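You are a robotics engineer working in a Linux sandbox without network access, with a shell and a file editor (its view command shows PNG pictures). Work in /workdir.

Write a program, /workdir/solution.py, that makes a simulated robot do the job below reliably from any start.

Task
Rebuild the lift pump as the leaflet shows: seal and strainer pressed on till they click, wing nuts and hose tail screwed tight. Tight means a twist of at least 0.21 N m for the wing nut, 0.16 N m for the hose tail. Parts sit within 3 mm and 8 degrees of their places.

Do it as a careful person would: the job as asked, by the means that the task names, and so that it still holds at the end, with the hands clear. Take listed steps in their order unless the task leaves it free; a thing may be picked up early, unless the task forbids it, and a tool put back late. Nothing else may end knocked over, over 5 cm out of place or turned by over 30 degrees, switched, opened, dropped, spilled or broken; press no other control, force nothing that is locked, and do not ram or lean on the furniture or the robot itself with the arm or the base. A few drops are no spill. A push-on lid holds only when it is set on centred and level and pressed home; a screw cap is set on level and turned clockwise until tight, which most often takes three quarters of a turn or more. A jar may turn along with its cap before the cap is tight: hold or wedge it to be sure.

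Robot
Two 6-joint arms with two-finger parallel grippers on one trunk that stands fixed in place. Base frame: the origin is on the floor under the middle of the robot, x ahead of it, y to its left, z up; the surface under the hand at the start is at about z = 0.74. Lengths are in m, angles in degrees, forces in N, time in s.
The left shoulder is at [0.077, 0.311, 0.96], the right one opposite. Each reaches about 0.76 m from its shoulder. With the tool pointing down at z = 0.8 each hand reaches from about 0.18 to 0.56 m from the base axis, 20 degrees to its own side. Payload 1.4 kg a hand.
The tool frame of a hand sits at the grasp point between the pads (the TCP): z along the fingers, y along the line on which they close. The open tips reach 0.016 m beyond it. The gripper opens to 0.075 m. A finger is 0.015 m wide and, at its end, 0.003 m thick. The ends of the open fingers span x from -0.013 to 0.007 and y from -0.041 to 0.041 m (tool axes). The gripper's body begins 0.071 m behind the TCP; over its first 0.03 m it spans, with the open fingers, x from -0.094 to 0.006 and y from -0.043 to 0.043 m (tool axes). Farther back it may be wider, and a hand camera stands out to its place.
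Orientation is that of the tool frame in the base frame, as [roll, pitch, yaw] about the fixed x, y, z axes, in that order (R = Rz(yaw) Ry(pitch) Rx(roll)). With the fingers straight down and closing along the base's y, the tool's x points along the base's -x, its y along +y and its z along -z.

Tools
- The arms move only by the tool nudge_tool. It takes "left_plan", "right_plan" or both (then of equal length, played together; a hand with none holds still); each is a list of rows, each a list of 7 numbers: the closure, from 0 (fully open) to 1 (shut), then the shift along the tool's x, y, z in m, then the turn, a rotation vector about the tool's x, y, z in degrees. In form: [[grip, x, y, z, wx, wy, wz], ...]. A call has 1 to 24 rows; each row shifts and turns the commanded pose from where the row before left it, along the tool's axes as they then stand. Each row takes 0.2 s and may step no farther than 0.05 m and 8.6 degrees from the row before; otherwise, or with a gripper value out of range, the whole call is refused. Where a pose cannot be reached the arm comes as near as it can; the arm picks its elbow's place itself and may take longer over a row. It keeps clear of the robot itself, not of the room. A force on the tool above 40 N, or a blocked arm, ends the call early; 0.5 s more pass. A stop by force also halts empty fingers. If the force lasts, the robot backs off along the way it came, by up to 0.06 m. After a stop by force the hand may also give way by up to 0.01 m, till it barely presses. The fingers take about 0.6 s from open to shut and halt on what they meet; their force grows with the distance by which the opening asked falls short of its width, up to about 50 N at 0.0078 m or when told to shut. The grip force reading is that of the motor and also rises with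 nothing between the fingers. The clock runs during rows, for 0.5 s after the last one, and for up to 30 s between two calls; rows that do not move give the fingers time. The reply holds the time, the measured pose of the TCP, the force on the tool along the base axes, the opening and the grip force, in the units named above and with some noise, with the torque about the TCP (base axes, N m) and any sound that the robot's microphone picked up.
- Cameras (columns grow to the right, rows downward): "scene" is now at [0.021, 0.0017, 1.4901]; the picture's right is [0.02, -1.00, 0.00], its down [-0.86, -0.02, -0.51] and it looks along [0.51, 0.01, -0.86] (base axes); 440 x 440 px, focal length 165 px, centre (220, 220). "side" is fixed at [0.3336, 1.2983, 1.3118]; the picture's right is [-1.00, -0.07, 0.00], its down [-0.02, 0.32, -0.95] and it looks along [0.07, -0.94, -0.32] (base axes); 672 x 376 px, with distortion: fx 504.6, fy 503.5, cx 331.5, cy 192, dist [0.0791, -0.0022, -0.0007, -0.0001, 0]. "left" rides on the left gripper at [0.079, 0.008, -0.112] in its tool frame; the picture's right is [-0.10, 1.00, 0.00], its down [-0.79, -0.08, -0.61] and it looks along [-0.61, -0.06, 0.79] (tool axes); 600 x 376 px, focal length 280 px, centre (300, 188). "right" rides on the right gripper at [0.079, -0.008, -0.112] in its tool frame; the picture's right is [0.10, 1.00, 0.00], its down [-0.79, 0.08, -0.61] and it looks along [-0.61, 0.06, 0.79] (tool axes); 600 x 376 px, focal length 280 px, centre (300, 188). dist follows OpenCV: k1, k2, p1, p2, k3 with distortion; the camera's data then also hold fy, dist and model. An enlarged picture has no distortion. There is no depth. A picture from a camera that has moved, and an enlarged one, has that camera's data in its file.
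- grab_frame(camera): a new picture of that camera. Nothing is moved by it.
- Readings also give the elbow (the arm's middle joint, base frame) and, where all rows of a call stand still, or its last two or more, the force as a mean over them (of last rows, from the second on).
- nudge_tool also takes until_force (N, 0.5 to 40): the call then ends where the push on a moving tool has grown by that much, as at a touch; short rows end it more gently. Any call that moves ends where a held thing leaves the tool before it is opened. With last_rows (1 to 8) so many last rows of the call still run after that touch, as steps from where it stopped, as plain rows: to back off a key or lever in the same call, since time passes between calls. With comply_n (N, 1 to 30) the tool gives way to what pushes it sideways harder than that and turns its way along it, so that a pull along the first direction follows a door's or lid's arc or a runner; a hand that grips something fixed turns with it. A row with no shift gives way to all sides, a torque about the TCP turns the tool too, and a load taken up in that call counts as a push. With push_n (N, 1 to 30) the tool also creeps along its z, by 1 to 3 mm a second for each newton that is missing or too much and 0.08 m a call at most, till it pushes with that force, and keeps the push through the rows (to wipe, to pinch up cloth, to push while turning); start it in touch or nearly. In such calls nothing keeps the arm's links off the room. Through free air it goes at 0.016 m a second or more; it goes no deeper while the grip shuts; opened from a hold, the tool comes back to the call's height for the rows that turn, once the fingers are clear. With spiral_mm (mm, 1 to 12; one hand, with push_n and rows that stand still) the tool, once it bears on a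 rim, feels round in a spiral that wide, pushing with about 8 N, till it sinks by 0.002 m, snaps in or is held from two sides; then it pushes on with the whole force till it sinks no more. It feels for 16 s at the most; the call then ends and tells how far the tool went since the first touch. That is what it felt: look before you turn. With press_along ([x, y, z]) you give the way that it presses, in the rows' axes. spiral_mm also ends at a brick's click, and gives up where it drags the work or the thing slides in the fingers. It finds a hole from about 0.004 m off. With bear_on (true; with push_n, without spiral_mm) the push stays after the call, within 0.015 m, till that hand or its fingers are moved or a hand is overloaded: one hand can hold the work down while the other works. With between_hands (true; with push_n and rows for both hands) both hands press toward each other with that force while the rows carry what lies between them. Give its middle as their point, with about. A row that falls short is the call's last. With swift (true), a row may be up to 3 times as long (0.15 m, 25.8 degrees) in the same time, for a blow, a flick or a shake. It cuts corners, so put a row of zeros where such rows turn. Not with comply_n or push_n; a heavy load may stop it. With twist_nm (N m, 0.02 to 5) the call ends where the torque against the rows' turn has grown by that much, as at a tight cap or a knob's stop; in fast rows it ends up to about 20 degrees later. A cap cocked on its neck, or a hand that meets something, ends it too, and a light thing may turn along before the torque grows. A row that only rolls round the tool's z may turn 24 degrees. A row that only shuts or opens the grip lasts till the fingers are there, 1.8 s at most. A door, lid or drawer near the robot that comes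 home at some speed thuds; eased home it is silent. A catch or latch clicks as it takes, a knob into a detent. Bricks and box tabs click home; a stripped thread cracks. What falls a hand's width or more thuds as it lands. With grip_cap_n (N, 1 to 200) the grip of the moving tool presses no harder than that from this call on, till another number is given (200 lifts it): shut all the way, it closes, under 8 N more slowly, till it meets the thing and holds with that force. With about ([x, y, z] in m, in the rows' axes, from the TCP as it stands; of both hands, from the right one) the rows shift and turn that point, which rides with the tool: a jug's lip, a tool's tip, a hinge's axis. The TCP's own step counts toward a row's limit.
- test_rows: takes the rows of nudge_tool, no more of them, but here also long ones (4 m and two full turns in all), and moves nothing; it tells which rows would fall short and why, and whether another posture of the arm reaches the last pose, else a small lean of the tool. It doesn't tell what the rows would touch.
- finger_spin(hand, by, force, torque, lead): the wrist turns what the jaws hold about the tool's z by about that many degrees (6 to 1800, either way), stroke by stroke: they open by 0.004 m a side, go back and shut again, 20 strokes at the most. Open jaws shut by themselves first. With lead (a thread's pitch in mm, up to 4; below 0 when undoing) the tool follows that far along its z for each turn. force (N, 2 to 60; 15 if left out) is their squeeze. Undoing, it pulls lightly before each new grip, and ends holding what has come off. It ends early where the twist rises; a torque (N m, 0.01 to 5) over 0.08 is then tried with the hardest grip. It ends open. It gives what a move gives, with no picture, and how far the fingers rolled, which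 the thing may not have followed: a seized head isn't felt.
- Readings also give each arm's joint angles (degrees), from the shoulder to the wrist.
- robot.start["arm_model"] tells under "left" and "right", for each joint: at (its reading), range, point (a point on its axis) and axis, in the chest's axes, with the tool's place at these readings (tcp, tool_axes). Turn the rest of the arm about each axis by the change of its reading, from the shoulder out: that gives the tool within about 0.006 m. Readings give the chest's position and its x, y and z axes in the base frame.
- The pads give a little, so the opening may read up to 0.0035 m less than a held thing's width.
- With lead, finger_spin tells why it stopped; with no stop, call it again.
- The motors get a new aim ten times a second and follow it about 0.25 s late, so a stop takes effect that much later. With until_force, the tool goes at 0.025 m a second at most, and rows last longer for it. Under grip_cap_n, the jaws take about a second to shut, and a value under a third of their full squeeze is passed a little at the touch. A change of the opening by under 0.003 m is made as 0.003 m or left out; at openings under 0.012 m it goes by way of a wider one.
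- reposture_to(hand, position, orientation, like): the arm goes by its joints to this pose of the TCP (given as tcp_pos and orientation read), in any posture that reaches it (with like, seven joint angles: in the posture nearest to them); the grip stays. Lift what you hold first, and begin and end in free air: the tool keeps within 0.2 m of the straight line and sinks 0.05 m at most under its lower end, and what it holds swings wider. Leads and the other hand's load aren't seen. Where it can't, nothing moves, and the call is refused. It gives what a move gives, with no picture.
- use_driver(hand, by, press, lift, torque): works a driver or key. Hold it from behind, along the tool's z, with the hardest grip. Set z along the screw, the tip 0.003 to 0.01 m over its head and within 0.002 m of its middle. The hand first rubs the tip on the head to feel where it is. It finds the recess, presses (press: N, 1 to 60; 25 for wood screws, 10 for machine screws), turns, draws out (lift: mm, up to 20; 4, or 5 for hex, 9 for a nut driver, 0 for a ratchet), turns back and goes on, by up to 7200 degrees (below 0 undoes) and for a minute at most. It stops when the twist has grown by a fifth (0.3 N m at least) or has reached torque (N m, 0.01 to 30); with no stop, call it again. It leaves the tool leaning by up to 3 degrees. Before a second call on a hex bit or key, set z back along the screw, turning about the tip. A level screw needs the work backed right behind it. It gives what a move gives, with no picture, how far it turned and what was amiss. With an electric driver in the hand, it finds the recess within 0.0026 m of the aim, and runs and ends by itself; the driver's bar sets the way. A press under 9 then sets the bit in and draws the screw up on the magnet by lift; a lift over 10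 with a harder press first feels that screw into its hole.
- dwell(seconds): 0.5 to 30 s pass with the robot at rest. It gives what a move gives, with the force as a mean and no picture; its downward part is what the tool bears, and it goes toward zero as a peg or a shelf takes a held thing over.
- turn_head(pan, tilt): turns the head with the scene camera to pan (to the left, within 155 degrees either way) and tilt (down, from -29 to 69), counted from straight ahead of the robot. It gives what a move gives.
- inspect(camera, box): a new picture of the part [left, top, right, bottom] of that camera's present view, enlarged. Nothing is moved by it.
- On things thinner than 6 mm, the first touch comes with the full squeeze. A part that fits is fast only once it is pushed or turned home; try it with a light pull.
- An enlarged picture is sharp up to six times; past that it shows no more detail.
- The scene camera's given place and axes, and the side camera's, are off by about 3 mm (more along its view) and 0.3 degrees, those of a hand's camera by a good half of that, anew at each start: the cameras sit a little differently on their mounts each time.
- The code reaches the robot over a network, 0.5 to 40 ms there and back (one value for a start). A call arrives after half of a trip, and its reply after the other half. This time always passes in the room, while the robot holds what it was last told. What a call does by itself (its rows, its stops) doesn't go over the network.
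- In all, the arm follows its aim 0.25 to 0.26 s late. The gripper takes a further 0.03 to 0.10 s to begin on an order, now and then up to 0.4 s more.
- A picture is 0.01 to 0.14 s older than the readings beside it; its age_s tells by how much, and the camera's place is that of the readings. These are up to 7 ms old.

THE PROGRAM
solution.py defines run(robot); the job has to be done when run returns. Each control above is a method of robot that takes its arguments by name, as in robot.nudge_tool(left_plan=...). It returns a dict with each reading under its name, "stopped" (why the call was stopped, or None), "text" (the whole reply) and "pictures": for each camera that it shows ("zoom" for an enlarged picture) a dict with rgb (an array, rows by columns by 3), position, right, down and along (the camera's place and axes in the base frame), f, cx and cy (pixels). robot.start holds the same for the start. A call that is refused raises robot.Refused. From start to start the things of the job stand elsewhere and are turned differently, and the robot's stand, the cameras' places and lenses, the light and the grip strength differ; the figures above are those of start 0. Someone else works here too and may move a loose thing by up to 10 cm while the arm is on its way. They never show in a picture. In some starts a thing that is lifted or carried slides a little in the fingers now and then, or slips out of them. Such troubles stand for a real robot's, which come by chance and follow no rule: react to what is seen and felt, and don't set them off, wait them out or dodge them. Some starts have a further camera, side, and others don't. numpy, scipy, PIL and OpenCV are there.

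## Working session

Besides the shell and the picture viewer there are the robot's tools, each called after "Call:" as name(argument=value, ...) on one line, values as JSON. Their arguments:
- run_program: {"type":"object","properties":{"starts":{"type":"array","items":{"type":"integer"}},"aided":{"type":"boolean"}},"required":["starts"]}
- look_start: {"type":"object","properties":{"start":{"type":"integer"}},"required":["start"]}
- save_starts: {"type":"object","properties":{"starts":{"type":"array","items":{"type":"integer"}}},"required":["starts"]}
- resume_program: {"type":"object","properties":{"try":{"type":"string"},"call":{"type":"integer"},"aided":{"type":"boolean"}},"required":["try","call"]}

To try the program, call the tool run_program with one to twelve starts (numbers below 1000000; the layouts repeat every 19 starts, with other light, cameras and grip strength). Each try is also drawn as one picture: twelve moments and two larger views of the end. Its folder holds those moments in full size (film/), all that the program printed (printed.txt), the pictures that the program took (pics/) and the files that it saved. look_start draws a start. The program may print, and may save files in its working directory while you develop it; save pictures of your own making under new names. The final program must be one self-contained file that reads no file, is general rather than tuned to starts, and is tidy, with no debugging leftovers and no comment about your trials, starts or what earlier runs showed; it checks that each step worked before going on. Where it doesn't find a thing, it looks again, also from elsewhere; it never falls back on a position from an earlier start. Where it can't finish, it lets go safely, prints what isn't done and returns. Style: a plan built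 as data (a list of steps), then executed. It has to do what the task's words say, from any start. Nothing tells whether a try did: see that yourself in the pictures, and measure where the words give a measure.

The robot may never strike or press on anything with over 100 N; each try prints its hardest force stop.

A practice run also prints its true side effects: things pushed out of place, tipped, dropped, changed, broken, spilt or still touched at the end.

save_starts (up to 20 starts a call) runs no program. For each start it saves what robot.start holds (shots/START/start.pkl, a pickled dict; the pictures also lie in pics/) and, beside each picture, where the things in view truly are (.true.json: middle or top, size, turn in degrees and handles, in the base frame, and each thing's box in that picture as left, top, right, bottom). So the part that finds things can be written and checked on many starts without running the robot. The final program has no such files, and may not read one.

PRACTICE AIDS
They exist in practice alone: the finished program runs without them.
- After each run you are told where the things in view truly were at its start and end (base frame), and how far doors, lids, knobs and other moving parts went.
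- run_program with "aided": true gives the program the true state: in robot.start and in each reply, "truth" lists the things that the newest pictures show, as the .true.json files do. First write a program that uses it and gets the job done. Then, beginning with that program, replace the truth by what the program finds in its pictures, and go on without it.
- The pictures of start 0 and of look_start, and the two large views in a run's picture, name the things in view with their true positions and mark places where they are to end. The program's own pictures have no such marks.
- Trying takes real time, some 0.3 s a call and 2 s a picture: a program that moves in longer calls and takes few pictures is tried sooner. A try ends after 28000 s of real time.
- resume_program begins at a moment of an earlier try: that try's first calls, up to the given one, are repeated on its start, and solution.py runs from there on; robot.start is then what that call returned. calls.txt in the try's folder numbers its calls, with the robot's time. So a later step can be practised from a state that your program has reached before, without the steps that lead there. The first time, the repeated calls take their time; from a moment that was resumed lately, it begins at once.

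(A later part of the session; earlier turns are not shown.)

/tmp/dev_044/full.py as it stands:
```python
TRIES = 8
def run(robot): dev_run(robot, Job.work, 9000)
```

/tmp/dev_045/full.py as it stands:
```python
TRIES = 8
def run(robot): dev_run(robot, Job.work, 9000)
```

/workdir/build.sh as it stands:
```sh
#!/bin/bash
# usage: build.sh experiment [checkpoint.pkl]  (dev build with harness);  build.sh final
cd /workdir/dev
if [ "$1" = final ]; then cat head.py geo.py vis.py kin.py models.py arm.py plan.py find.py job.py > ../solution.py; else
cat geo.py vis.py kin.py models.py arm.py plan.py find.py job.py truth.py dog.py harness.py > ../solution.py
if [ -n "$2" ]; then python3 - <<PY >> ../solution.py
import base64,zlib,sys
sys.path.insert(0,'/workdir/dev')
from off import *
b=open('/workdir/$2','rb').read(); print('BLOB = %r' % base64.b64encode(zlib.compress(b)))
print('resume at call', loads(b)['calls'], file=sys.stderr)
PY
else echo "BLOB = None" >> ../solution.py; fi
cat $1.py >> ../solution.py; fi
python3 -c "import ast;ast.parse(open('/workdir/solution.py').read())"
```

```bash
cd /workdir && cat dev/plan.py
```

```text
# ---------------------------------------------------------------- the bench, and ways to move things on it

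HOVER = 45.0
DETOUR = 12.0
TURNING_ELBOWS = (64, 61, 58, 54)


class Thing:
    """A part at a pose: on the bench, or (with its grasp) in the frame of the tool that holds it."""

    def __init__(self, part, T, grasp=None):
        self.part, self.T, self.grasp = part, T, grasp

    @property
    def middle(self):
        return apply(self.T, self.part.middle)

    @property
    def height(self):
        """Of its foot over the board."""
        return self.T[2, 3] - BOARD_TOP

    @property
    def crown(self):
        """Some points just over it."""
        P = apply(self.T, self.part.points)
        return P[P[:, 2] > P[:, 2].min() + 2][::len(P) // 25 + 1] + 2 * EZ


def relief(reach):
    """Charts round the board's middle, a mm to the cell: the height of the ground, and how far it is flat."""
    P = grid(range(-reach, reach + 1), range(-reach, reach + 1), [0])[:, :, 0]
    height = np.full(P.shape[:2], TABLE_TOP)
    for solid in BOARD.solids + POSTS.solids + PUMP.solids[:5]:
        corners = solid.edges(1e4 * EX, 2.0)[0]
        (left, front, _), (right, back, top) = corners.min(0) - 1, corners.max(0)
        near = (P[..., 0] >= left) & (P[..., 0] <= right + 1) & (P[..., 1] >= front) & (P[..., 1] <= back + 1)
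        near[near] = solid.distance(P[near] + (top - 0.1) * EZ) < 0
        height[near] = np.maximum(height[near], BOARD_TOP + top)
    return height, ndimage.distance_transform_edt(ndimage.maximum_filter(height, 3) == height)


class Bench:
    """Where the kit, the leaflet, the robot's stand, the parts and the clutter are."""

    CELL = 5
    MAP = grid(range(130, 801, CELL), range(-480, 481, CELL), [TABLE_TOP])[:, :, 0]
    HEIGHT, FLAT = relief(360)

    def __init__(self, board):
        self.board, self.leaflet, self.loose, self.built, self.mishaps = board, None, [], [], []
        self.stand, self.table_tint = np.eye(4), np.zeros(2)
        self.table, self.open_ground = np.ones(self.MAP.shape[:2]), np.full(self.MAP.shape[:2], 999.0)

    def map_table(self, picture):
        """Find the table's front edge, and the clutter: whatever large thing hides the table, kit and leaflet apart."""
        P = self.MAP.reshape(-1, 3)
        tint = picture.tint(picture.sample(picture.project(self.MAP)))
        kit = picture.hidden(P - EZ, [(KIT, self.board), (LEAFLET, self.leaflet)]).reshape(tint.shape[:2])
        beside = ndimage.distance_transform_edt(~kit) * self.CELL
        self.table_tint = np.median(tint[(beside > 15) & (beside < 50)], 0)
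        clear = (beside < 12) | (norm(tint - self.table_tint) < 0.13)
        table = np.maximum.accumulate(ndimage.binary_opening(clear, iterations=2), axis=0)
        covered = ndimage.binary_closing(np.pad(table & ~clear, 3, 'edge'))[3:-3, 3:-3]
        core = ndimage.distance_transform_edt(covered) * self.CELL > 42
        if core.any():
            away, nearest = ndimage.distance_transform_edt(~core, return_indices=True)
            alike = norm(tint - ndimage.median_filter(tint, (9, 9, 1))[tuple(nearest)]) < 0.2
            clutter = ndimage.binary_dilation(covered & (away * self.CELL < 47), iterations=8, mask=covered & alike)
            self.open_ground = (ndimage.distance_transform_edt(~clutter) - ndimage.distance_transform_edt(clutter)) * self.CELL
        unseen = picture.hidden(P, self.scenery()[:1]).reshape(table.shape).any(1).sum() + 3
        table[:unseen] = table[unseen]
        self.table = ndimage.median_filter(table.astype(float), (1, 21))

    def look_up(self, chart, P, **options):
        return ndimage.map_coordinates(chart, (P - self.MAP[0, 0])[:, :2].T / self.CELL, order=1, **options)

    def on_table(self, P):
        return self.look_up(self.table, P) > 0.5

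    def from_clutter(self, P):
        """How far the places under the points P are from the foot of the clutter."""
        return self.look_up(self.open_ground, P, mode='nearest')

    def from_stand(self, P):
        return STAND.distance(P - self.stand[:3, 3]) - 2

    def scenery(self):
        """The shapes, with their poses, that stand in the way of a view, the pump apart."""
        return [(STAND, shifted(self.stand, 4 * EX)), (LEAFLET, self.leaflet), *[(thing.part.shape, thing.T) for thing in self.built]]

    def unseen(self, P, eye):
        """Which of the points P cannot be seen from eye."""
        return np.any([shape.hides(P, eye, at) for shape, at in [(KIT, self.board), *self.scenery()]], 0)

    def move_board(self, board):
        for thing in self.built:
            thing.T = board @ inv(self.board) @ thing.T
        self.board = board

    def ground(self, P, chart=HEIGHT):
        """Height of the table, the board or what is fixed on it (or what else is charted), under the points P."""
        cells = apply(inv(self.board), np.atleast_2d(P))[:, :2].T + len(chart) // 2
        return ndimage.map_coordinates(chart, cells, order=0, mode='nearest')

    def is_flat(self, P, radius):
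        return self.ground(P, self.FLAT) > radius

    def gaps(self, P, r=0.0, things=()):
        """The gaps between balls of radius r at P and the table, the kit or the things."""
        gaps = P[:, 2] - TABLE_TOP
        low = P[:, 2] - r < BOARD_TOP + 35
        shapes = [(BOARD, self.board, low), (POSTS, self.board, low),
                  (PUMP, self.board, norm(P - apply(self.board, 40 * EZ)) - r < 115)]
        shapes += [(thing.part.shape, thing.T, norm(P - thing.middle) - r < thing.part.radius + 25) for thing in things]
        for shape, at, near in shapes:
            if near.any():
                gaps[near] = np.minimum(gaps[near], shape.distance(apply(inv(at), P[near])))
        return gaps - r

    def clearance(self, arm, balls, T, but=None):
        """The least gap between balls on the arm's tool at T and anything else; clutter is taken to rise like a steep heap.

        The robot shuns its own stand by the joints' readings, so that gap is also reckoned by them.
        """
        P, r = apply(T, balls[:, :3]), balls[:, 3]
        stand = (self.from_stand(P) - r).min()
        if stand < 30 and np.isfinite(q := arm.rough_joints(T)).all():
            stand = min(stand, (STAND.distance(apply(arm.chain.forward(q), balls[:, :3])) - r).min() - 6)
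        clutter = 0.55 * (P[:, 2] - TABLE_TOP) + 0.84 * self.from_clutter(P)
        turret = norm(P[:, :2] - arm.chain.base[:2, 3]) - 65
        leaflet = LEAFLET.distance(apply(inv(self.leaflet), P)) - r - 5
        leaflet[(leaflet < 0) & (P[:, 2] < TABLE_TOP + 50)] /= 9  # at need the fingertips may brush its foot
        things = [thing for thing in self.loose + self.built if thing is not but]
        return min(stand, leaflet.min(), (np.minimum(clutter, turret) - r - 5).min(), self.gaps(P, r, things).min())

    def route(self, arm, goal, balls):
        """Joint angles from where the arm is to goal: lifted at the shoulder, and kept off the stand, as far as is needed."""
        ends = [(T[:3, 3], self.clearance(arm, balls, T)) for T in (arm.tool(), arm.tool(goal))]

        def exits(q):
            out = arm.rough_joints(shifted(arm.tool(q), (30, 0, 15)))
            return [q, out] if arm.tool(q)[0, 3] < 290 and arm.chain.leeway(out) > 0 else [q]

        def spare(path):
            """The least gap along the path, counted from the one wanted; and the least gap itself."""
            poses = [arm.tool(q) for a, b in zip([arm.q, *path], path) for q in np.linspace(a, b, int(norm(b - a) / 5) + 2)[1:]]
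            gaps = np.array([self.clearance(arm, balls, T) for T in poses])
            wanted = [min(22, *[room + 0.25 * norm(T[:3, 3] - end) for end, room in ends]) for T in poses]
            return (gaps - wanted).min(), gaps.min()

        tried = []
        for lift, first, last in itertools.product(np.outer((0, 3, 6, 10, 15, 21, 28), np.eye(6)[1]), exits(arm.q), exits(goal)):
            corners = [arm.q, first, first - lift, last - lift, last, goal]
            path = [b for a, b in zip(corners, corners[1:]) if (a != b).any()] or [goal]
            tried.append((spare(path), path))
            if tried[-1][0][0] > -2:
                return path
        (_, least), path = max(tried, key=lambda way: sum(way[0]))
        if least < min(0, *[room for _, room in ends]) - 8:
            raise Trouble('no free way for the arm')
        return path

    def bad_luck(self, T):
        """How often things went wrong at tool poses like these."""
        return sum(np.exp(-(norm(T[..., :3, 3] - bad[:3, 3]) / 60) ** 2 - (turn_between(T, bad) / 25) ** 2) for bad in self.mishaps)

    def effort(self, arm, T):
        """How awkward tool poses are for the arm; infinite where out of reach."""
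        q = arm.rough_joints(T)
        leeway = np.minimum(arm.chain.leeway(q), arm.chain.leeway(arm.rough_joints(pose(HOVER * EZ) @ T)))
        tilt = tool_tilt(T)
        cost = (((tilt - 15) / 22) ** 2 + (T[..., 2, 1] / 0.15) ** 2 + (np.maximum(0, 20 - leeway) / 8) ** 2
                + (q[..., 5] / 70) ** 2 + ((q[..., 4] - 90) / 40) ** 2 + 4 * self.bad_luck(T))
        return np.where((leeway > 4) & (np.abs(T[..., 2, 1]) < 0.6) & (tilt > -45) & (tilt < 80), cost, np.inf)

    def free_places(self, radius):
        """The roomier flat spots to set down a thing of that radius, and by how much each falls short of ample room."""
        P = grid(range(250, 521, 20), range(-300, 301, 20), [0]).reshape(-1, 3)
        P[:, 2] = self.ground(P)
        P = P[self.on_table(P - (radius + 50) * EX)]
        room = np.min([self.ground(P, self.FLAT) - 8, self.from_clutter(P) - 60, LEAFLET.distance(apply(inv(self.leaflet), P)) - 70,
                       *[norm((P - thing.middle)[:, :2]) - thing.part.radius - 25
                         for thing in [*self.loose, Thing(COVER, self.board)]]], 0)
        roomy = room >= min(radius, max(np.sort(room)[-40], 0.45 * radius))
        return P[roomy], np.maximum(radius - room[roomy], 0)


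def tool_tilt(T):
    return np.degrees(np.arctan2(-T[..., 2, 0], -T[..., 2, 2]))


def turn_between(T, other):
    return np.degrees(np.arccos(np.clip(((T[..., :3, :3] * other[:3, :3]).sum((-1, -2)) - 1) / 2, -1, 1)))


def plainly_blocked(bench, T):
    """For an array of tool poses: whether the hand is in the table, or its body in the robot's stand."""
    blocked = (T[..., 2, :3] @ HAND_CORNERS.T).min(-1) + T[..., 2, 3] < TABLE_TOP - 1
    for *centre, r in hand_balls(0)[hand_balls(0)[:, 3] >= 10]:
        blocked |= bench.from_stand((T @ [*centre, 1]).reshape(-1, 4)[:, :3]).reshape(blocked.shape) < r - 1
    return blocked


def cheapest(costs, count=400):
    """Indices of the finite costs, from the lowest up."""
    order = np.argsort(costs, axis=None)[:count]
    return [np.unravel_index(k, costs.shape) for k in order if np.isfinite(costs.flat[k])]


def release_opening(grasp):
    return grasp.width + 7


ROUND = np.array([spin(a) for a in range(0, 360, 15)])
SET_DOWN_TILTS = np.arange(-35, 66, 5)
Move = collections.namedtuple('Move', 'arm grasp start opening direct cost')


def set_down_costs(part, G):
    """For each of the tool poses G in the part's frame: what it costs to set the part down at each tool tilt."""
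    ups = np.array([tool_pose((0, 0, 0), 0, tilt)[2, :3] for tilt in SET_DOWN_TILTS])
    up = np.einsum('gij,tj->gti', G[:, :3, :3], ups)
    room = (up * G[:, None, :3, 3]).sum(-1) + (ups @ HAND_CORNERS.T).min(-1) - (up @ part.points[::3].T).min(-1)
    return np.where(room > -1, part.upset(up) + 0.5 * np.maximum(0, 3 - room) ** 2, np.inf)


def grasp_table(part, grasps):
    """The grasps, their poses, and for each what it costs to set the part down and take it anew."""
    G = np.array([grasp.T for grasp in grasps])
    return grasps, G, DETOUR + (set_down_costs(part, G) + ((SET_DOWN_TILTS - 15) / 22) ** 2).min(1)


@functools.lru_cache(None)
def exact_grasps(part):
    return grasp_table(part, [grasp for grasp in part.grasps if grasp.fits()])


def rough_grasps(thing):
    """Pinches from any side, good enough to carry a thing out of a tight spot."""
    grasps, P = [], apply(thing.T, thing.part.points)
    for yaw in range(0, 360, 12):
        extent = P @ polar(1, yaw + 90)
        a, b = P[extent > extent.max() - 1].mean(0), P[extent < extent.min() + 1].mean(0)
        width, contact = min(round(np.ptp(extent)), 59), 0.4 * (a - b) @ thing.T[:3, :3]
        grasps += [Grasp(thing.part, inv(thing.T) @ tool_pose((a + b) / 2, yaw, tilt), width, contact, *spot)
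                   for tilt in (-30, -20, -10, -5, 0, 10, 20, 35, 50) for spot in PAD_SPOTS[1:]]
    return grasp_table(thing.part, grasps)


def choose(bench, arms, goal, screwed, thing, near=None, rough=False, tries=4000):
    """The easiest Move, if any: take thing so that it fits on goal, and turns there if screwed, or to set it down better."""
    part = thing.part
    grasps, G, detour = rough_grasps(thing) if rough else exact_grasps(part)
    starts = thing.T @ part.spins[:1 if rough else None, None] @ G
    ends = goal @ (ROUND if screwed else part.spins)[:, None] @ G
    margins = np.array([grasp.margin for grasp in grasps])
    take = np.array([bench.effort(arm, starts) for arm in arms]) + (8 - margins) ** 2 / 9 + 2 * np.maximum(2.5 - margins, 0) ** 2
    askew = np.abs(np.array([grasp.contact for grasp in grasps]) @ thing.T[2, :3])
    take += askew * ((tool_tilt(starts) - 7) / 33) ** 4
    take[:, plainly_blocked(bench, pose(EZ) @ starts)] = np.inf
    if near:
        take += turn_between(starts, near.start) / 20 + np.array([6 * (arm is not near.arm) for arm in arms])[:, None, None]
    put = np.array([bench.effort(arm, ends) for arm in arms]) + (np.inf if rough else 0)
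    if screwed:
        put[:, np.abs(tool_tilt(ends) - 28) > 25] = np.inf
        put[np.array([arm.rough_joints(ends)[..., 2] for arm in arms]) < TURNING_ELBOWS[-1]] = np.inf
        narrow, wide = (ndimage.maximum_filter1d(put, count, axis=1, mode='wrap') for count in (5, 7))
        put = (put + np.minimum(wide, narrow + 8)) / 2
    openings, crown = {}, thing.crown

    def cramp(arm, T, opening):
        room = bench.clearance(arm, hand_balls(opening), T, thing)
        return np.inf if room < -1 else 1.5 * max(0, 2.5 - room) ** 2

    def weigh(costs, key, T, width, spares):
        """Once for each pose, choose the fingers' opening and add what lack of room or of sight costs; whether nothing was added."""
        if key in openings:
            return True
        arm = arms[key[1]]
        least = cost = cramp(arm, T, width + 2)
        for spare in spares if np.isfinite(least) else ():
            wide = max(least, cramp(arm, T, width + spare)) + (spares[0] - spare) ** 2 / 20
            if key not in openings or wide < cost:
                openings[key], cost = width + spare, wide
            if cost == least:
                break
        if costs is take and np.isfinite(cost):
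            cost += 6 * bench.unseen(crown, (shifted(T, HOVER * EZ) @ arm.lens)[:3, 3]).mean()
        costs[key[1:]] += cost
        return not cost

    for _ in range(tries):
        total = take + np.minimum(put.min(1), detour)[:, None]
        a, s, g = np.unravel_index(total.argmin(), total.shape)
        grasp, e = grasps[g], put[a, :, g].argmin()
        direct = put[a, e, g] < detour[g]
        if not np.isfinite(total[a, s, g]):
            return None
        if (weigh(take, ('take', a, s, g), shifted(starts[s, g], 3 * EZ), grasp.width, (16, 10, 6))
                and (not direct or weigh(put, ('put', a, e, g), ends[e, g], grasp.width, (7,)))):
            return Move(arms[a], grasp, starts[s, g], openings['take', a, s, g], direct, total[a, s, g])


def next_move(*situation, **options):
    """What choose() gives, or a rough Move where that is much easier."""
    move = choose(*situation, **options)
    if move is None or move.cost > 40:
        rough = choose(*situation, rough=True, **options)
        if rough and (move is None or rough.cost + 5 < move.cost):
            return rough
    return move


def set_down_pose(bench, arm, outlook):
    """A tool pose at which what the arm holds can be let go on a free spot, so that the next Move, outlook(thing), is easy."""
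    held = arm.held
    places, shortfall = bench.free_places(held.part.radius)
    ahead = bearing(np.array([380, 0, 0]) - arm.chain.base[:3, 3])
    unhandy = (norm((places[:, :2] - (370, 0)) / (80, 150)) ** 2 + shortfall / 2)[:, None]
    best, best_pose = np.inf, None
    for yaw in range(-120, 121, 30):
        turns = [tool_pose((0, 0, 0), ahead + yaw, tilt) @ held.T for tilt in SET_DOWN_TILTS]
        T = np.array([held.part.standing(turn[:3, :3]) @ inv(held.T) for turn in turns])
        T = np.array([pose(place) @ T for place in places]).reshape(-1, *T.shape)
        costs = bench.effort(arm, T) + set_down_costs(held.part, inv(held.T)[None])[0] + unhandy
        for k in cheapest(costs, 150):
            if costs[k] > best:
                break
            if (bench.clearance(arm, hand_balls(held.grasp.width + 16), T[k]) > -1
                    and bench.clearance(arm, hand_balls(FULL_OPENING), shifted(T[k], 20 * EZ)) > 12):
                move = outlook(Thing(held.part, held.part.settled(T[k] @ held.T)))
                total = costs[k] + (move.cost if move else 99)
                if total < best:
                    best, best_pose = total, T[k]
                break
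    if best_pose is None:
        raise Trouble('there is no place to set the %s down' % held.part.name)
    return best_pose


def free_turn(bench, arm, seat, hold, opening):
    """The widest range of yaws through which the tool can go at seat @ spin(yaw) @ hold, as (low, high, least elbow angle).

    The elbow is stretched no farther than a quarter turn needs, for a stretched arm strays from its readings.
    """
    yaws = np.arange(-180, 180, 5) + bearing(seat[:3, 3] - arm.chain.base[:3, 3]) - bearing(np.cross((seat @ hold)[:3, 1], EZ))
    T = seat @ np.array([spin(yaw) for yaw in yaws]) @ hold
    q, above = arm.rough_joints(T), arm.rough_joints(pose(30 * EZ) @ T)
    free = (np.minimum(arm.chain.leeway(q), arm.chain.leeway(above)) > 4) & (q[:, 2] > TURNING_ELBOWS[-1])
    for k in np.flatnonzero(free):
        free[k] = bench.clearance(arm, hand_balls(opening), T[k]) > 0.5
    for elbow in TURNING_ELBOWS:
        runs, _ = ndimage.label(free & (q[:, 2] > elbow))
        widest = yaws[runs == 1 + np.bincount(runs, minlength=2)[1:].argmax()]
        if len(widest) > 18:
            break
    return (widest[0], widest[-1], elbow) if len(widest) else (0.0, 0.0, elbow)
```

```bash
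cd /workdir && ls runs/046_start116/*.pkl | grep ck_ | xargs -n1 basename | tr '\n' ' '; echo; ls runs/046_start129/ | grep ck_ | tr '\n' ' '; echo; cat dev/full.py; cat dev/harness.py; ./build.sh full runs/046_start116/ck_5_1.pkl
```

```text
ck_0_0.pkl ck_1_0.pkl ck_2_0.pkl ck_3_0.pkl ck_4_0.pkl ck_5_0.pkl ck_5_1.pkl ck_5_10.pkl ck_5_11.pkl ck_5_2.pkl ck_5_3.pkl ck_5_4.pkl ck_5_5.pkl ck_5_6.pkl ck_5_7.pkl ck_5_8.pkl ck_5_9.pkl 
ck_0_0.pkl ck_1_0.pkl ck_2_0.pkl ck_3_0.pkl ck_4_0.pkl ck_5_0.pkl ck_5_1.pkl ck_5_10.pkl ck_5_11.pkl ck_5_2.pkl ck_5_3.pkl ck_5_4.pkl ck_5_5.pkl ck_5_6.pkl ck_5_7.pkl ck_5_8.pkl ck_5_9.pkl 
def run(robot): dev_run(robot, Job.work, 9000)


# ======================= development harness (not part of the final program)
import pickle, io, time as _time, sys as _sys, traceback as _tb, base64, zlib
np.set_printoptions(precision=2, suppress=True, linewidth=200)
_LOG = open('log.txt', 'w'); _T0 = _time.time(); _N = [0]; _NOW = [0.0]; _CALLS = [0]; _LAST = {}; _DEPTH = [0]
def log(*a):
    print('[%4d %6.1f %4.0f]' % (_CALLS[0], _NOW[0], _time.time() - _T0), ' ' * _DEPTH[0], *a, file=_LOG); _LOG.flush()
def tl(T): return 'p %s yaw %.0f tilt %.0f side %.0f' % (T[:3, 3].round(1), bearing(np.cross(T[:3, 1], EZ)), tool_tilt(T), np.degrees(np.arcsin(T[2, 1])))
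def th(t): return '%s mid %s tilt %.0f yaw %.0f' % (t.part.name, t.middle.round(1), angle_between(t.T[:3, 2], EZ), bearing(t.T[:3, 0]))
def overlay(name, p, items, others=(), extra=None):
    im = np.clip(p.smooth, 0, 255).astype(np.uint8)[:, :, ::-1].copy()
    for k, (shape, T) in enumerate(items):
        P, n = p.outline(shape, T, others, spacing=6)
        for u in p.project(apply(T, P)):
            cv2.circle(im, tuple(np.round(u * 16).astype(int)), 9, [(255, 0, 255), (0, 255, 0), (255, 255, 0), (0, 0, 255)][k % 4], -1, cv2.LINE_AA, 4)
    _N[0] += 1; fn = 'o%03d_%s' % (_N[0], name.replace(' ', '')); cv2.imwrite(fn + '.jpg', im)
    shot = dict(f=p.shot['f'], cx=p.shot['cx'], cy=p.shot['cy'], jpg=cv2.imencode('.jpg', np.clip(p.shot['rgb'], 0, 255).astype(np.uint8)[:, :, ::-1], [1, 96, cv2.IMWRITE_JPEG_SAMPLING_FACTOR, cv2.IMWRITE_JPEG_SAMPLING_FACTOR_444])[1])
    open(fn + '.pkl', 'wb').write(dumps(dict(shot=shot, at=p.at, wood=p.wood, T=[T for _, T in items], extra=extra)))
    return fn
_pi = Picture.__init__
def _pinit(self, shot, at, wood=None):
    _pi(self, shot, at, wood); self.shot = shot
Picture.__init__ = _pinit
class Spy:
    def __init__(self, robot): self._r = robot; self.start = robot.start; self.Refused = robot.Refused; self.truth = robot.start.get('truth')
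    def __getattr__(self, name):
        f = getattr(self._r, name)
        def call(**k):
            r = f(**k); _CALLS[0] += 1; _NOW[0] = r.get('time_s', _NOW[0]); self.last = r
            if r.get('truth'): self.truth = r['truth']
            odd = [l for l in r['text'].split('\n') if not l.startswith(('stops so far', 'time_s', 'left_', 'right_', 'chest', 'head', 'left joints', 'right joints'))]
            if name not in ('grab_frame', 'inspect') and odd or r['stopped'] or r.get('heard'):
                log('   <%s %s> %s' % (name, {a: b for a, b in k.items() if 'plan' not in a and a not in ('position', 'orientation')}, ' | '.join(odd)[:300]))
            return r
        return call
def true_of(robot, part):
    return [((np.array(t['centre']) * 1000).round(0).tolist(), t['yaw'], t['tilt']) for t in robot.truth or [] if NAMES.get(t['name']) is part]
def _keep(name):
    f = globals()[name]
    def g(*a, **k):
        _LAST[name] = r = f(*a, **k); _LAST.setdefault('all' + name, []).append(r); del _LAST['all' + name][:-4]; return r
    globals()[name] = g
for _n in ('fit', 'identify', 'trace', 'overview'): _keep(_n)
def _wrap(cls, name, before=None, after=None):
    f = getattr(cls, name)
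    def g(self, *a, **k):
        ctx = before(self, *a, **k) if before else None
        _DEPTH[0] += 1
        try: r = f(self, *a, **k)
        except Exception as e:
            _DEPTH[0] -= 1
            if not getattr(e, 'logged', 0): e.logged = 1; log('!!', name, type(e).__name__, e, '' if isinstance(e, Trouble) else _tb.format_exc())
            raise
        _DEPTH[0] -= 1
        if after: after(self, r, ctx, *a, **k)
        return r
    setattr(cls, name, g)
_wrap(Arm, 'look', None, lambda s, r, c, *a, **k: _LAST.update(pic=r))
_wrap(Arm, 'learn', lambda s, *a, **k: s.tool(), lambda s, r, c, pics, shape, T, place, others=(), **k: log('learn', s.hand, r, '%.2f n%d' % (_LAST['fit'].share, _LAST['fit'].count), gap(c, s.tool()), 'q3 %.0f' % s.q[2], overlay('learn', pics[-1].but(at=place(s.error)), [(shape, T)], others) if not r or norm(gap(c, s.tool())[:3]) > 2.5 else ''))
_wrap(Arm, 'settle', lambda s, *a, **k: _CALLS[0], lambda s, r, c, T, *a, **k: log('settle', gap(T, s.tool()), 'tries', _CALLS[0] - c))
_wrap(Arm, 'grip', None, lambda s, r, c, o, *a, **k: log('grip', s.hand, '%.1f -> %.1f' % (o, s.opening)) if o < 13 else None)
_wrap(Crew, 'travel', lambda s, arm, T: log('travel', arm.hand, tl(T)))
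def _surveyed(s, r, c):
    log('SURVEY board', s.bench.board[:3, 3], '%.1f' % bearing(s.bench.board[:3, 0]), 'leaflet', s.bench.leaflet[:2, 3].round(), '%.0f' % bearing(s.bench.leaflet[:3, 0]), overlay('survey', _LAST['overview'], [(t.part.shape, t.T) for t in s.bench.loose]))
    for t in s.bench.loose: log('    ', th(t))
    log('    runners-up', [(t.part.name, t.middle.round()) for t in s.runners_up])
_wrap(Crew, 'survey', None, _surveyed)
def _sighted(s, r, c, arm, thing, reach, anyhow=False):
    log('sight', r, th(thing), 'moved', gap(c, thing.T), [('%.2f/%.2f/%.2f' % (x.share, x.overlap, x.score)) for x in _LAST['allidentify'][-1 - anyhow:]], true_of(s.robot, thing.part) if anyhow else '',
        overlay('sight' + thing.part.name, _LAST['pic'], [(thing.part.shape, thing.T)], s.occluders(arm), dict(bench=s.bench, part=thing.part, T=c, tool=arm.tool(), opening=arm.opening) if anyhow or not r else None))
_wrap(Crew, 'sight', lambda s, arm, thing, *a, **k: thing.T, _sighted)
def _held(s, r, c, arm, *a, **k):
    h = arm.held
    log('held', r, h.part.name, '%.2f' % _LAST['trace'].share, gap(c, h.T), 'open %.1f' % arm.opening, 'world', th(Thing(h.part, arm.tool() @ h.T)), true_of(s.robot, h.part) if a else '', overlay('held' + h.part.name, _LAST['pic'].but(at=arm.mount()), [(h.part.shape, h.T)], [(hand_shape(arm.opening), np.eye(4))], dict(before=c, opening=arm.opening, grasp=h.grasp)))
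_wrap(Crew, 'sight_held', lambda s, arm, *a, **k: arm.held.T, _held)
_wrap(Crew, 'locate', lambda s, part: log('LOCATE', part.name))
_choose = next_move
def next_move(*a, **k):
    t = _time.time(); m = _choose(*a, **k)
    log('choose', m and (m.arm.hand, tl(m.start), 'w %.0f/%.0f' % (m.grasp.width, m.opening), m.grasp.spot, 'direct' if m.direct else 'detour', 'rough' * (m.grasp not in m.grasp.part.grasps), 'c%.0f %.1fs' % (m.cost, _time.time() - t))); return m
_wrap(Job, 'take', lambda s, thing, move: log('TAKE', th(thing)))
_wrap(Job, 'set_down', lambda s, arm: log('SET DOWN'), lambda s, r, c, arm: log('set down', th(s.bench.loose[0])))
_perches = perches
def perches(bench, picture, part, top, others):
    r = _perches(bench, picture, part, top, others)
    log('PERCHES', [('%.2f' % x.share, th(Thing(part, x.T))) for x in r[:3]], overlay('perch', picture, [(part.shape, x.T) for x in r[:1]], others, dict(bench=bench, part=part, top=top, tool=others[0][1])))
    return r
_wrap(Job, 'check_under', lambda s, arm, step: log('CHECK') if step.over else None)
_wrap(Job, 'start_thread', lambda *a: _LAST.update(pull=1), lambda *a: _LAST.update(pull=0))
_wrap(Arm, 'run', None, lambda s, r, c, *a, **k: log('   thread z %.1f' % (s.tool() @ s.held.T)[2, 3], 'F', s.robot.last[s.hand + '_wrist_force']) if _LAST.get('pull') and s.held else None)
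_wrap(Job, 'put_on', lambda s, arm, step: log('PUT ON'))
_wrap(Job, 'feel_in', lambda s, *a: _CALLS[0], lambda s, r, c, arm, T: log('feel_in', r, gap(T, arm.tool())[:3], 'calls', _CALLS[0] - c, 'F', s.robot.last[arm.hand + '_wrist_force']))
_wrap(Job, 'start_thread', None, lambda s, r, c, arm, step, T: log('started', r, tl(T), '->', tl(arm.tool()), 'z %.1f' % ((arm.tool() @ arm.held.T)[2, 3] - BOARD_TOP)))
_wrap(Job, 'find_on_seat', None, lambda s, r, c, arm, step: log('on seat', step.part.name, bool(r), '%.2f' % _LAST['trace'].share, gap(s.seat(step), _LAST['trace'].T), tl(arm.tool())[-26:], [t for t in true_of(s.robot, step.part) if norm(np.array(t[0]) - s.seat(step)[:3, 3]) < 30], overlay('seat', _LAST['pic'], [(step.part.shape, _LAST['trace'].T)], s.occluders(arm) + [(PUMP, s.bench.board)])))
_wrap(Job, 'press', lambda s, step, thing, most: (log('PRESS', most), _LAST.update(press=1)), lambda s, r, c, *a: (log('pressed', r.heard), _LAST.update(press=0)))
_wrap(Job, 'bear_down', lambda s, *a: _LAST.update(press=1), lambda s, r, c, *a: _LAST.update(press=0))
_wrap(Arm, 'run', None, lambda s, r, c, *a, **k: log('   try', (s.aim - s.q).round(2), 'trim', s.trim.round(2)) if _LAST.get('settling') else None)
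_wrap(Arm, 'settle', lambda s, *a, **k: _LAST.update(settling=1), lambda s, *a, **k: _LAST.update(settling=0))
_wrap(Job, 'screw', lambda s, step, thing: log('SCREW'))
_wrap(Job, 'tighten', lambda s, *a: _LAST.update(tight=1), lambda s, r, c, *a: (_LAST.update(tight=0), log('tighten', r)))
_wrap(Arm, 'run', None, lambda s, r, c, *a, **k: log('   lag %.2f twist %.2f open %.1f wring %.2f' % ((s.aim - s.q)[5], s.twist, s.opening, s.wringing())) if _LAST.get('tight') else None)
_wrap(Arm, 'run', None, lambda s, r, c, path, pace=1, *a, **k: log('   F', s.robot.last[s.hand + '_wrist_force'], s.tool()[:3, 3]) if _LAST.get('press') and pace == 0.4 else None)
_wrap(Job, 'recover', lambda s: (_LAST.update(tight=0, press=0, settling=0, pull=0), log('RECOVER')))
_AG = [None, 0]
def _step(s, step):
    _AG[:] = step, (_AG[1] + 1 if _AG[0] is step else 0); again = _AG[1]
    log('STEP', 10 - len(s.todo), step.part.name, 'again', again); checkpoint(s, '%d_%d' % (10 - len(s.todo), again))
_wrap(Job, 'carry_out', _step)
class _P(pickle.Pickler):
    def persistent_id(self, o):
        if isinstance(o, Spy): return ('robot',)
        if isinstance(o, Part): return ('part', PARTS.index(o))
        if isinstance(o, Step): return ('step', [x is o for x in PLAN].index(True))
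        if isinstance(o, type) and globals().get(o.__name__) is o and o.__module__ == Job.__module__: return ('class', o.__name__)
        if isinstance(o, np.ndarray) and o.ndim == 3 and o.size > 3e5: return ('zeros', o.shape)
def dumps(o):
    b = io.BytesIO(); _P(b).dump(o); return b.getvalue()
def checkpoint(job, name):
    open('ck_%s.pkl' % name, 'wb').write(dumps(dict(calls=_CALLS[0], job=job)))
def dev_run(robot, main, seconds):
    dog = watchdog(seconds); robot = Spy(robot)
    try:
        if BLOB:
            st = loads(zlib.decompress(base64.b64decode(BLOB)), robot); _CALLS[0] = st['calls']; job = st['job']
            job.get_ready = lambda again: None
        else: job = Job(robot)
        main(job)
    except Exception: log(_tb.format_exc()); print(_tb.format_exc()[-600:])
    log('END'); dog.cancel()resume at call 370
```

Call:
resume_program(try="046_start116", call=370)

```text
start 116: the program ran to its end; ended at 477 s after 0 calls; force stops 0; side effects: none; picture: runs/047_start116/film.png
truly, at the start (base frame, m): pump impeller middle [0.42, 0.15, 0.769], turned -90.0 degrees; pump gasket middle [0.53, 0.134, 0.764], turned -90.0 degrees; pump cover middle [0.367, -0.227, 0.766], turned 114.0 degrees; valve poppet middle [0.519, 0.246, 0.773], turned -74.0 degrees; shaft seal middle [0.42, 0.085, 0.765], turned -90.0 degrees; wing nut middle [0.325, 0.088, 0.747], turned -122.0 degrees; wing nut middle [0.442, -0.339, 0.747], turned 68.0 degrees; wing nut middle [0.32, -0.054, 0.747], turned 82.0 degrees; inlet strainer middle [0.46, -0.215, 0.765], turned 76.0 degrees; hose tail middle [0.421, 0.287, 0.758], turned -1.0 degrees; pump motor middle [0.495, -0.02, 0.797], turned -90.0 degrees; lift pump kit board middle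 [0.495, -0.03, 0.753], turned -90.0 degrees
truly, at the end (base frame, m): pump impeller middle [0.495, -0.03, 0.826], turned -94.0 degrees; pump gasket middle [0.494, -0.041, 0.822], turned -91.0 degrees; pump cover middle [0.485, -0.024, 0.836], turned 150.0 degrees; valve poppet middle [0.519, 0.246, 0.773], turned -74.0 degrees; shaft seal middle [0.495, -0.03, 0.814], turned -108.0 degrees; wing nut middle [0.342, 0.145, 0.747], turned -142.0 degrees; wing nut middle [0.442, -0.339, 0.747], turned 68.0 degrees; wing nut middle [0.495, -0.074, 0.84], turned 176.0 degrees; inlet strainer middle [0.46, -0.215, 0.765], turned 76.0 degrees; hose tail middle [0.421, 0.287, 0.758], turned -1.0 degrees; orange t-shirt middle [0.634, -0.472, 0.777], its own corners (two of the hem, then the upper outer ends) [[0.562, -0.471, 0.741], [0.633, -0.458, 0.742], [0.686, -0.561, 0.741], [0.585, -0.398, 0.742]], the middle of its top edge [0.723, -0.483, 0.745], 18% lying open; pump motor middle [0.495, -0.02, 0.797], turned -90.0 degrees
Trouble: Can't get local object 'dev_run.<locals>.<lambda>'
Trouble: Can't get local object 'dev_run.<locals>.<lambda>'
Trouble: Can't get local object 'dev_run.<locals>.<lambda>'
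Trouble: Can't get local object 'dev_run.<locals>.<lambda>'
Trouble: Can't get local object 'dev_run.<locals>.<lambda>'
Trouble: Can't get local object 'dev_run.<locals>.<lambda>'
Trouble: Can't get local object 'dev_run.<locals>.<lambda>'
Trouble: Can't get local object 'dev_run.<locals>.<lambda>'
Trouble: Can't get local object 'dev_run.<locals>.<lambda>'
Trouble: Can't get local object 'dev_run.<locals>.<lambda>'
Trouble: Can't get local object 'dev_run.<locals>.<lambda>'
Trouble: Can't get local object 'dev_run.<locals>.<lambda>'
Not done: wing nut, wing nut, strainer, poppet, hose tail
```

```bash
cd /workdir && sed -i 's/            job.get_ready = lambda again: None/            Job.get_ready = lambda self, again: None/' dev/harness.py && ./build.sh full runs/046_start116/ck_5_1.pkl
```

```text
resume at call 370
```

Call:
resume_program(try="046_start116", call=370)

```text
start 116: the program ran to its end; ended at 1440 s after 690 calls; force stops 0; side effects: none; picture: runs/048_start116/film.png
truly, at the start (base frame, m): pump impeller middle [0.42, 0.15, 0.769], turned -90.0 degrees; pump gasket middle [0.53, 0.134, 0.764], turned -90.0 degrees; pump cover middle [0.367, -0.227, 0.766], turned 114.0 degrees; valve poppet middle [0.519, 0.246, 0.773], turned -74.0 degrees; shaft seal middle [0.42, 0.085, 0.765], turned -90.0 degrees; wing nut middle [0.325, 0.088, 0.747], turned -122.0 degrees; wing nut middle [0.442, -0.339, 0.747], turned 68.0 degrees; wing nut middle [0.32, -0.054, 0.747], turned 82.0 degrees; inlet strainer middle [0.46, -0.215, 0.765], turned 76.0 degrees; hose tail middle [0.421, 0.287, 0.758], turned -1.0 degrees; pump motor middle [0.495, -0.02, 0.797], turned -90.0 degrees; lift pump kit board middle [0.495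, -0.03, 0.753], turned -90.0 degrees
truly, at the end (base frame, m): pump gasket middle [0.495, -0.041, 0.822], turned -91.0 degrees; pump cover middle [0.486, -0.024, 0.836], turned 150.0 degrees; valve poppet middle [0.495, 0.032, 0.833], turned -98.0 degrees; wing nut middle [0.457, -0.008, 0.84], turned 151.0 degrees; wing nut middle [0.533, -0.008, 0.84], turned 140.0 degrees; wing nut middle [0.495, -0.074, 0.84], turned 178.0 degrees; inlet strainer middle [0.495, -0.029, 0.849], turned 118.0 degrees; hose tail middle [0.496, 0.032, 0.848], turned 6.0 degrees; orange t-shirt middle [0.634, -0.472, 0.777], its own corners (two of the hem, then the upper outer ends) [[0.562, -0.471, 0.741], [0.633, -0.458, 0.742], [0.686, -0.561, 0.741], [0.585, -0.398, 0.742]], the middle of its top edge [0.723, -0.483, 0.745], 18% lying open; pump motor middle [0.495, -0.02, 0.797], turned -90.0 degrees
Trouble: stopped in row 3 (left hand): the held thing left the tool; the commanded pose is now the measured one
Trouble: the arm fell short
Trouble: the arm fell short
Trouble: the arm fell short
Trouble: the arm fell short
Trouble: the arm fell short
Trouble: the wing nut is not on its thread
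Trouble: the strainer does not go on
The pump is rebuilt.
```

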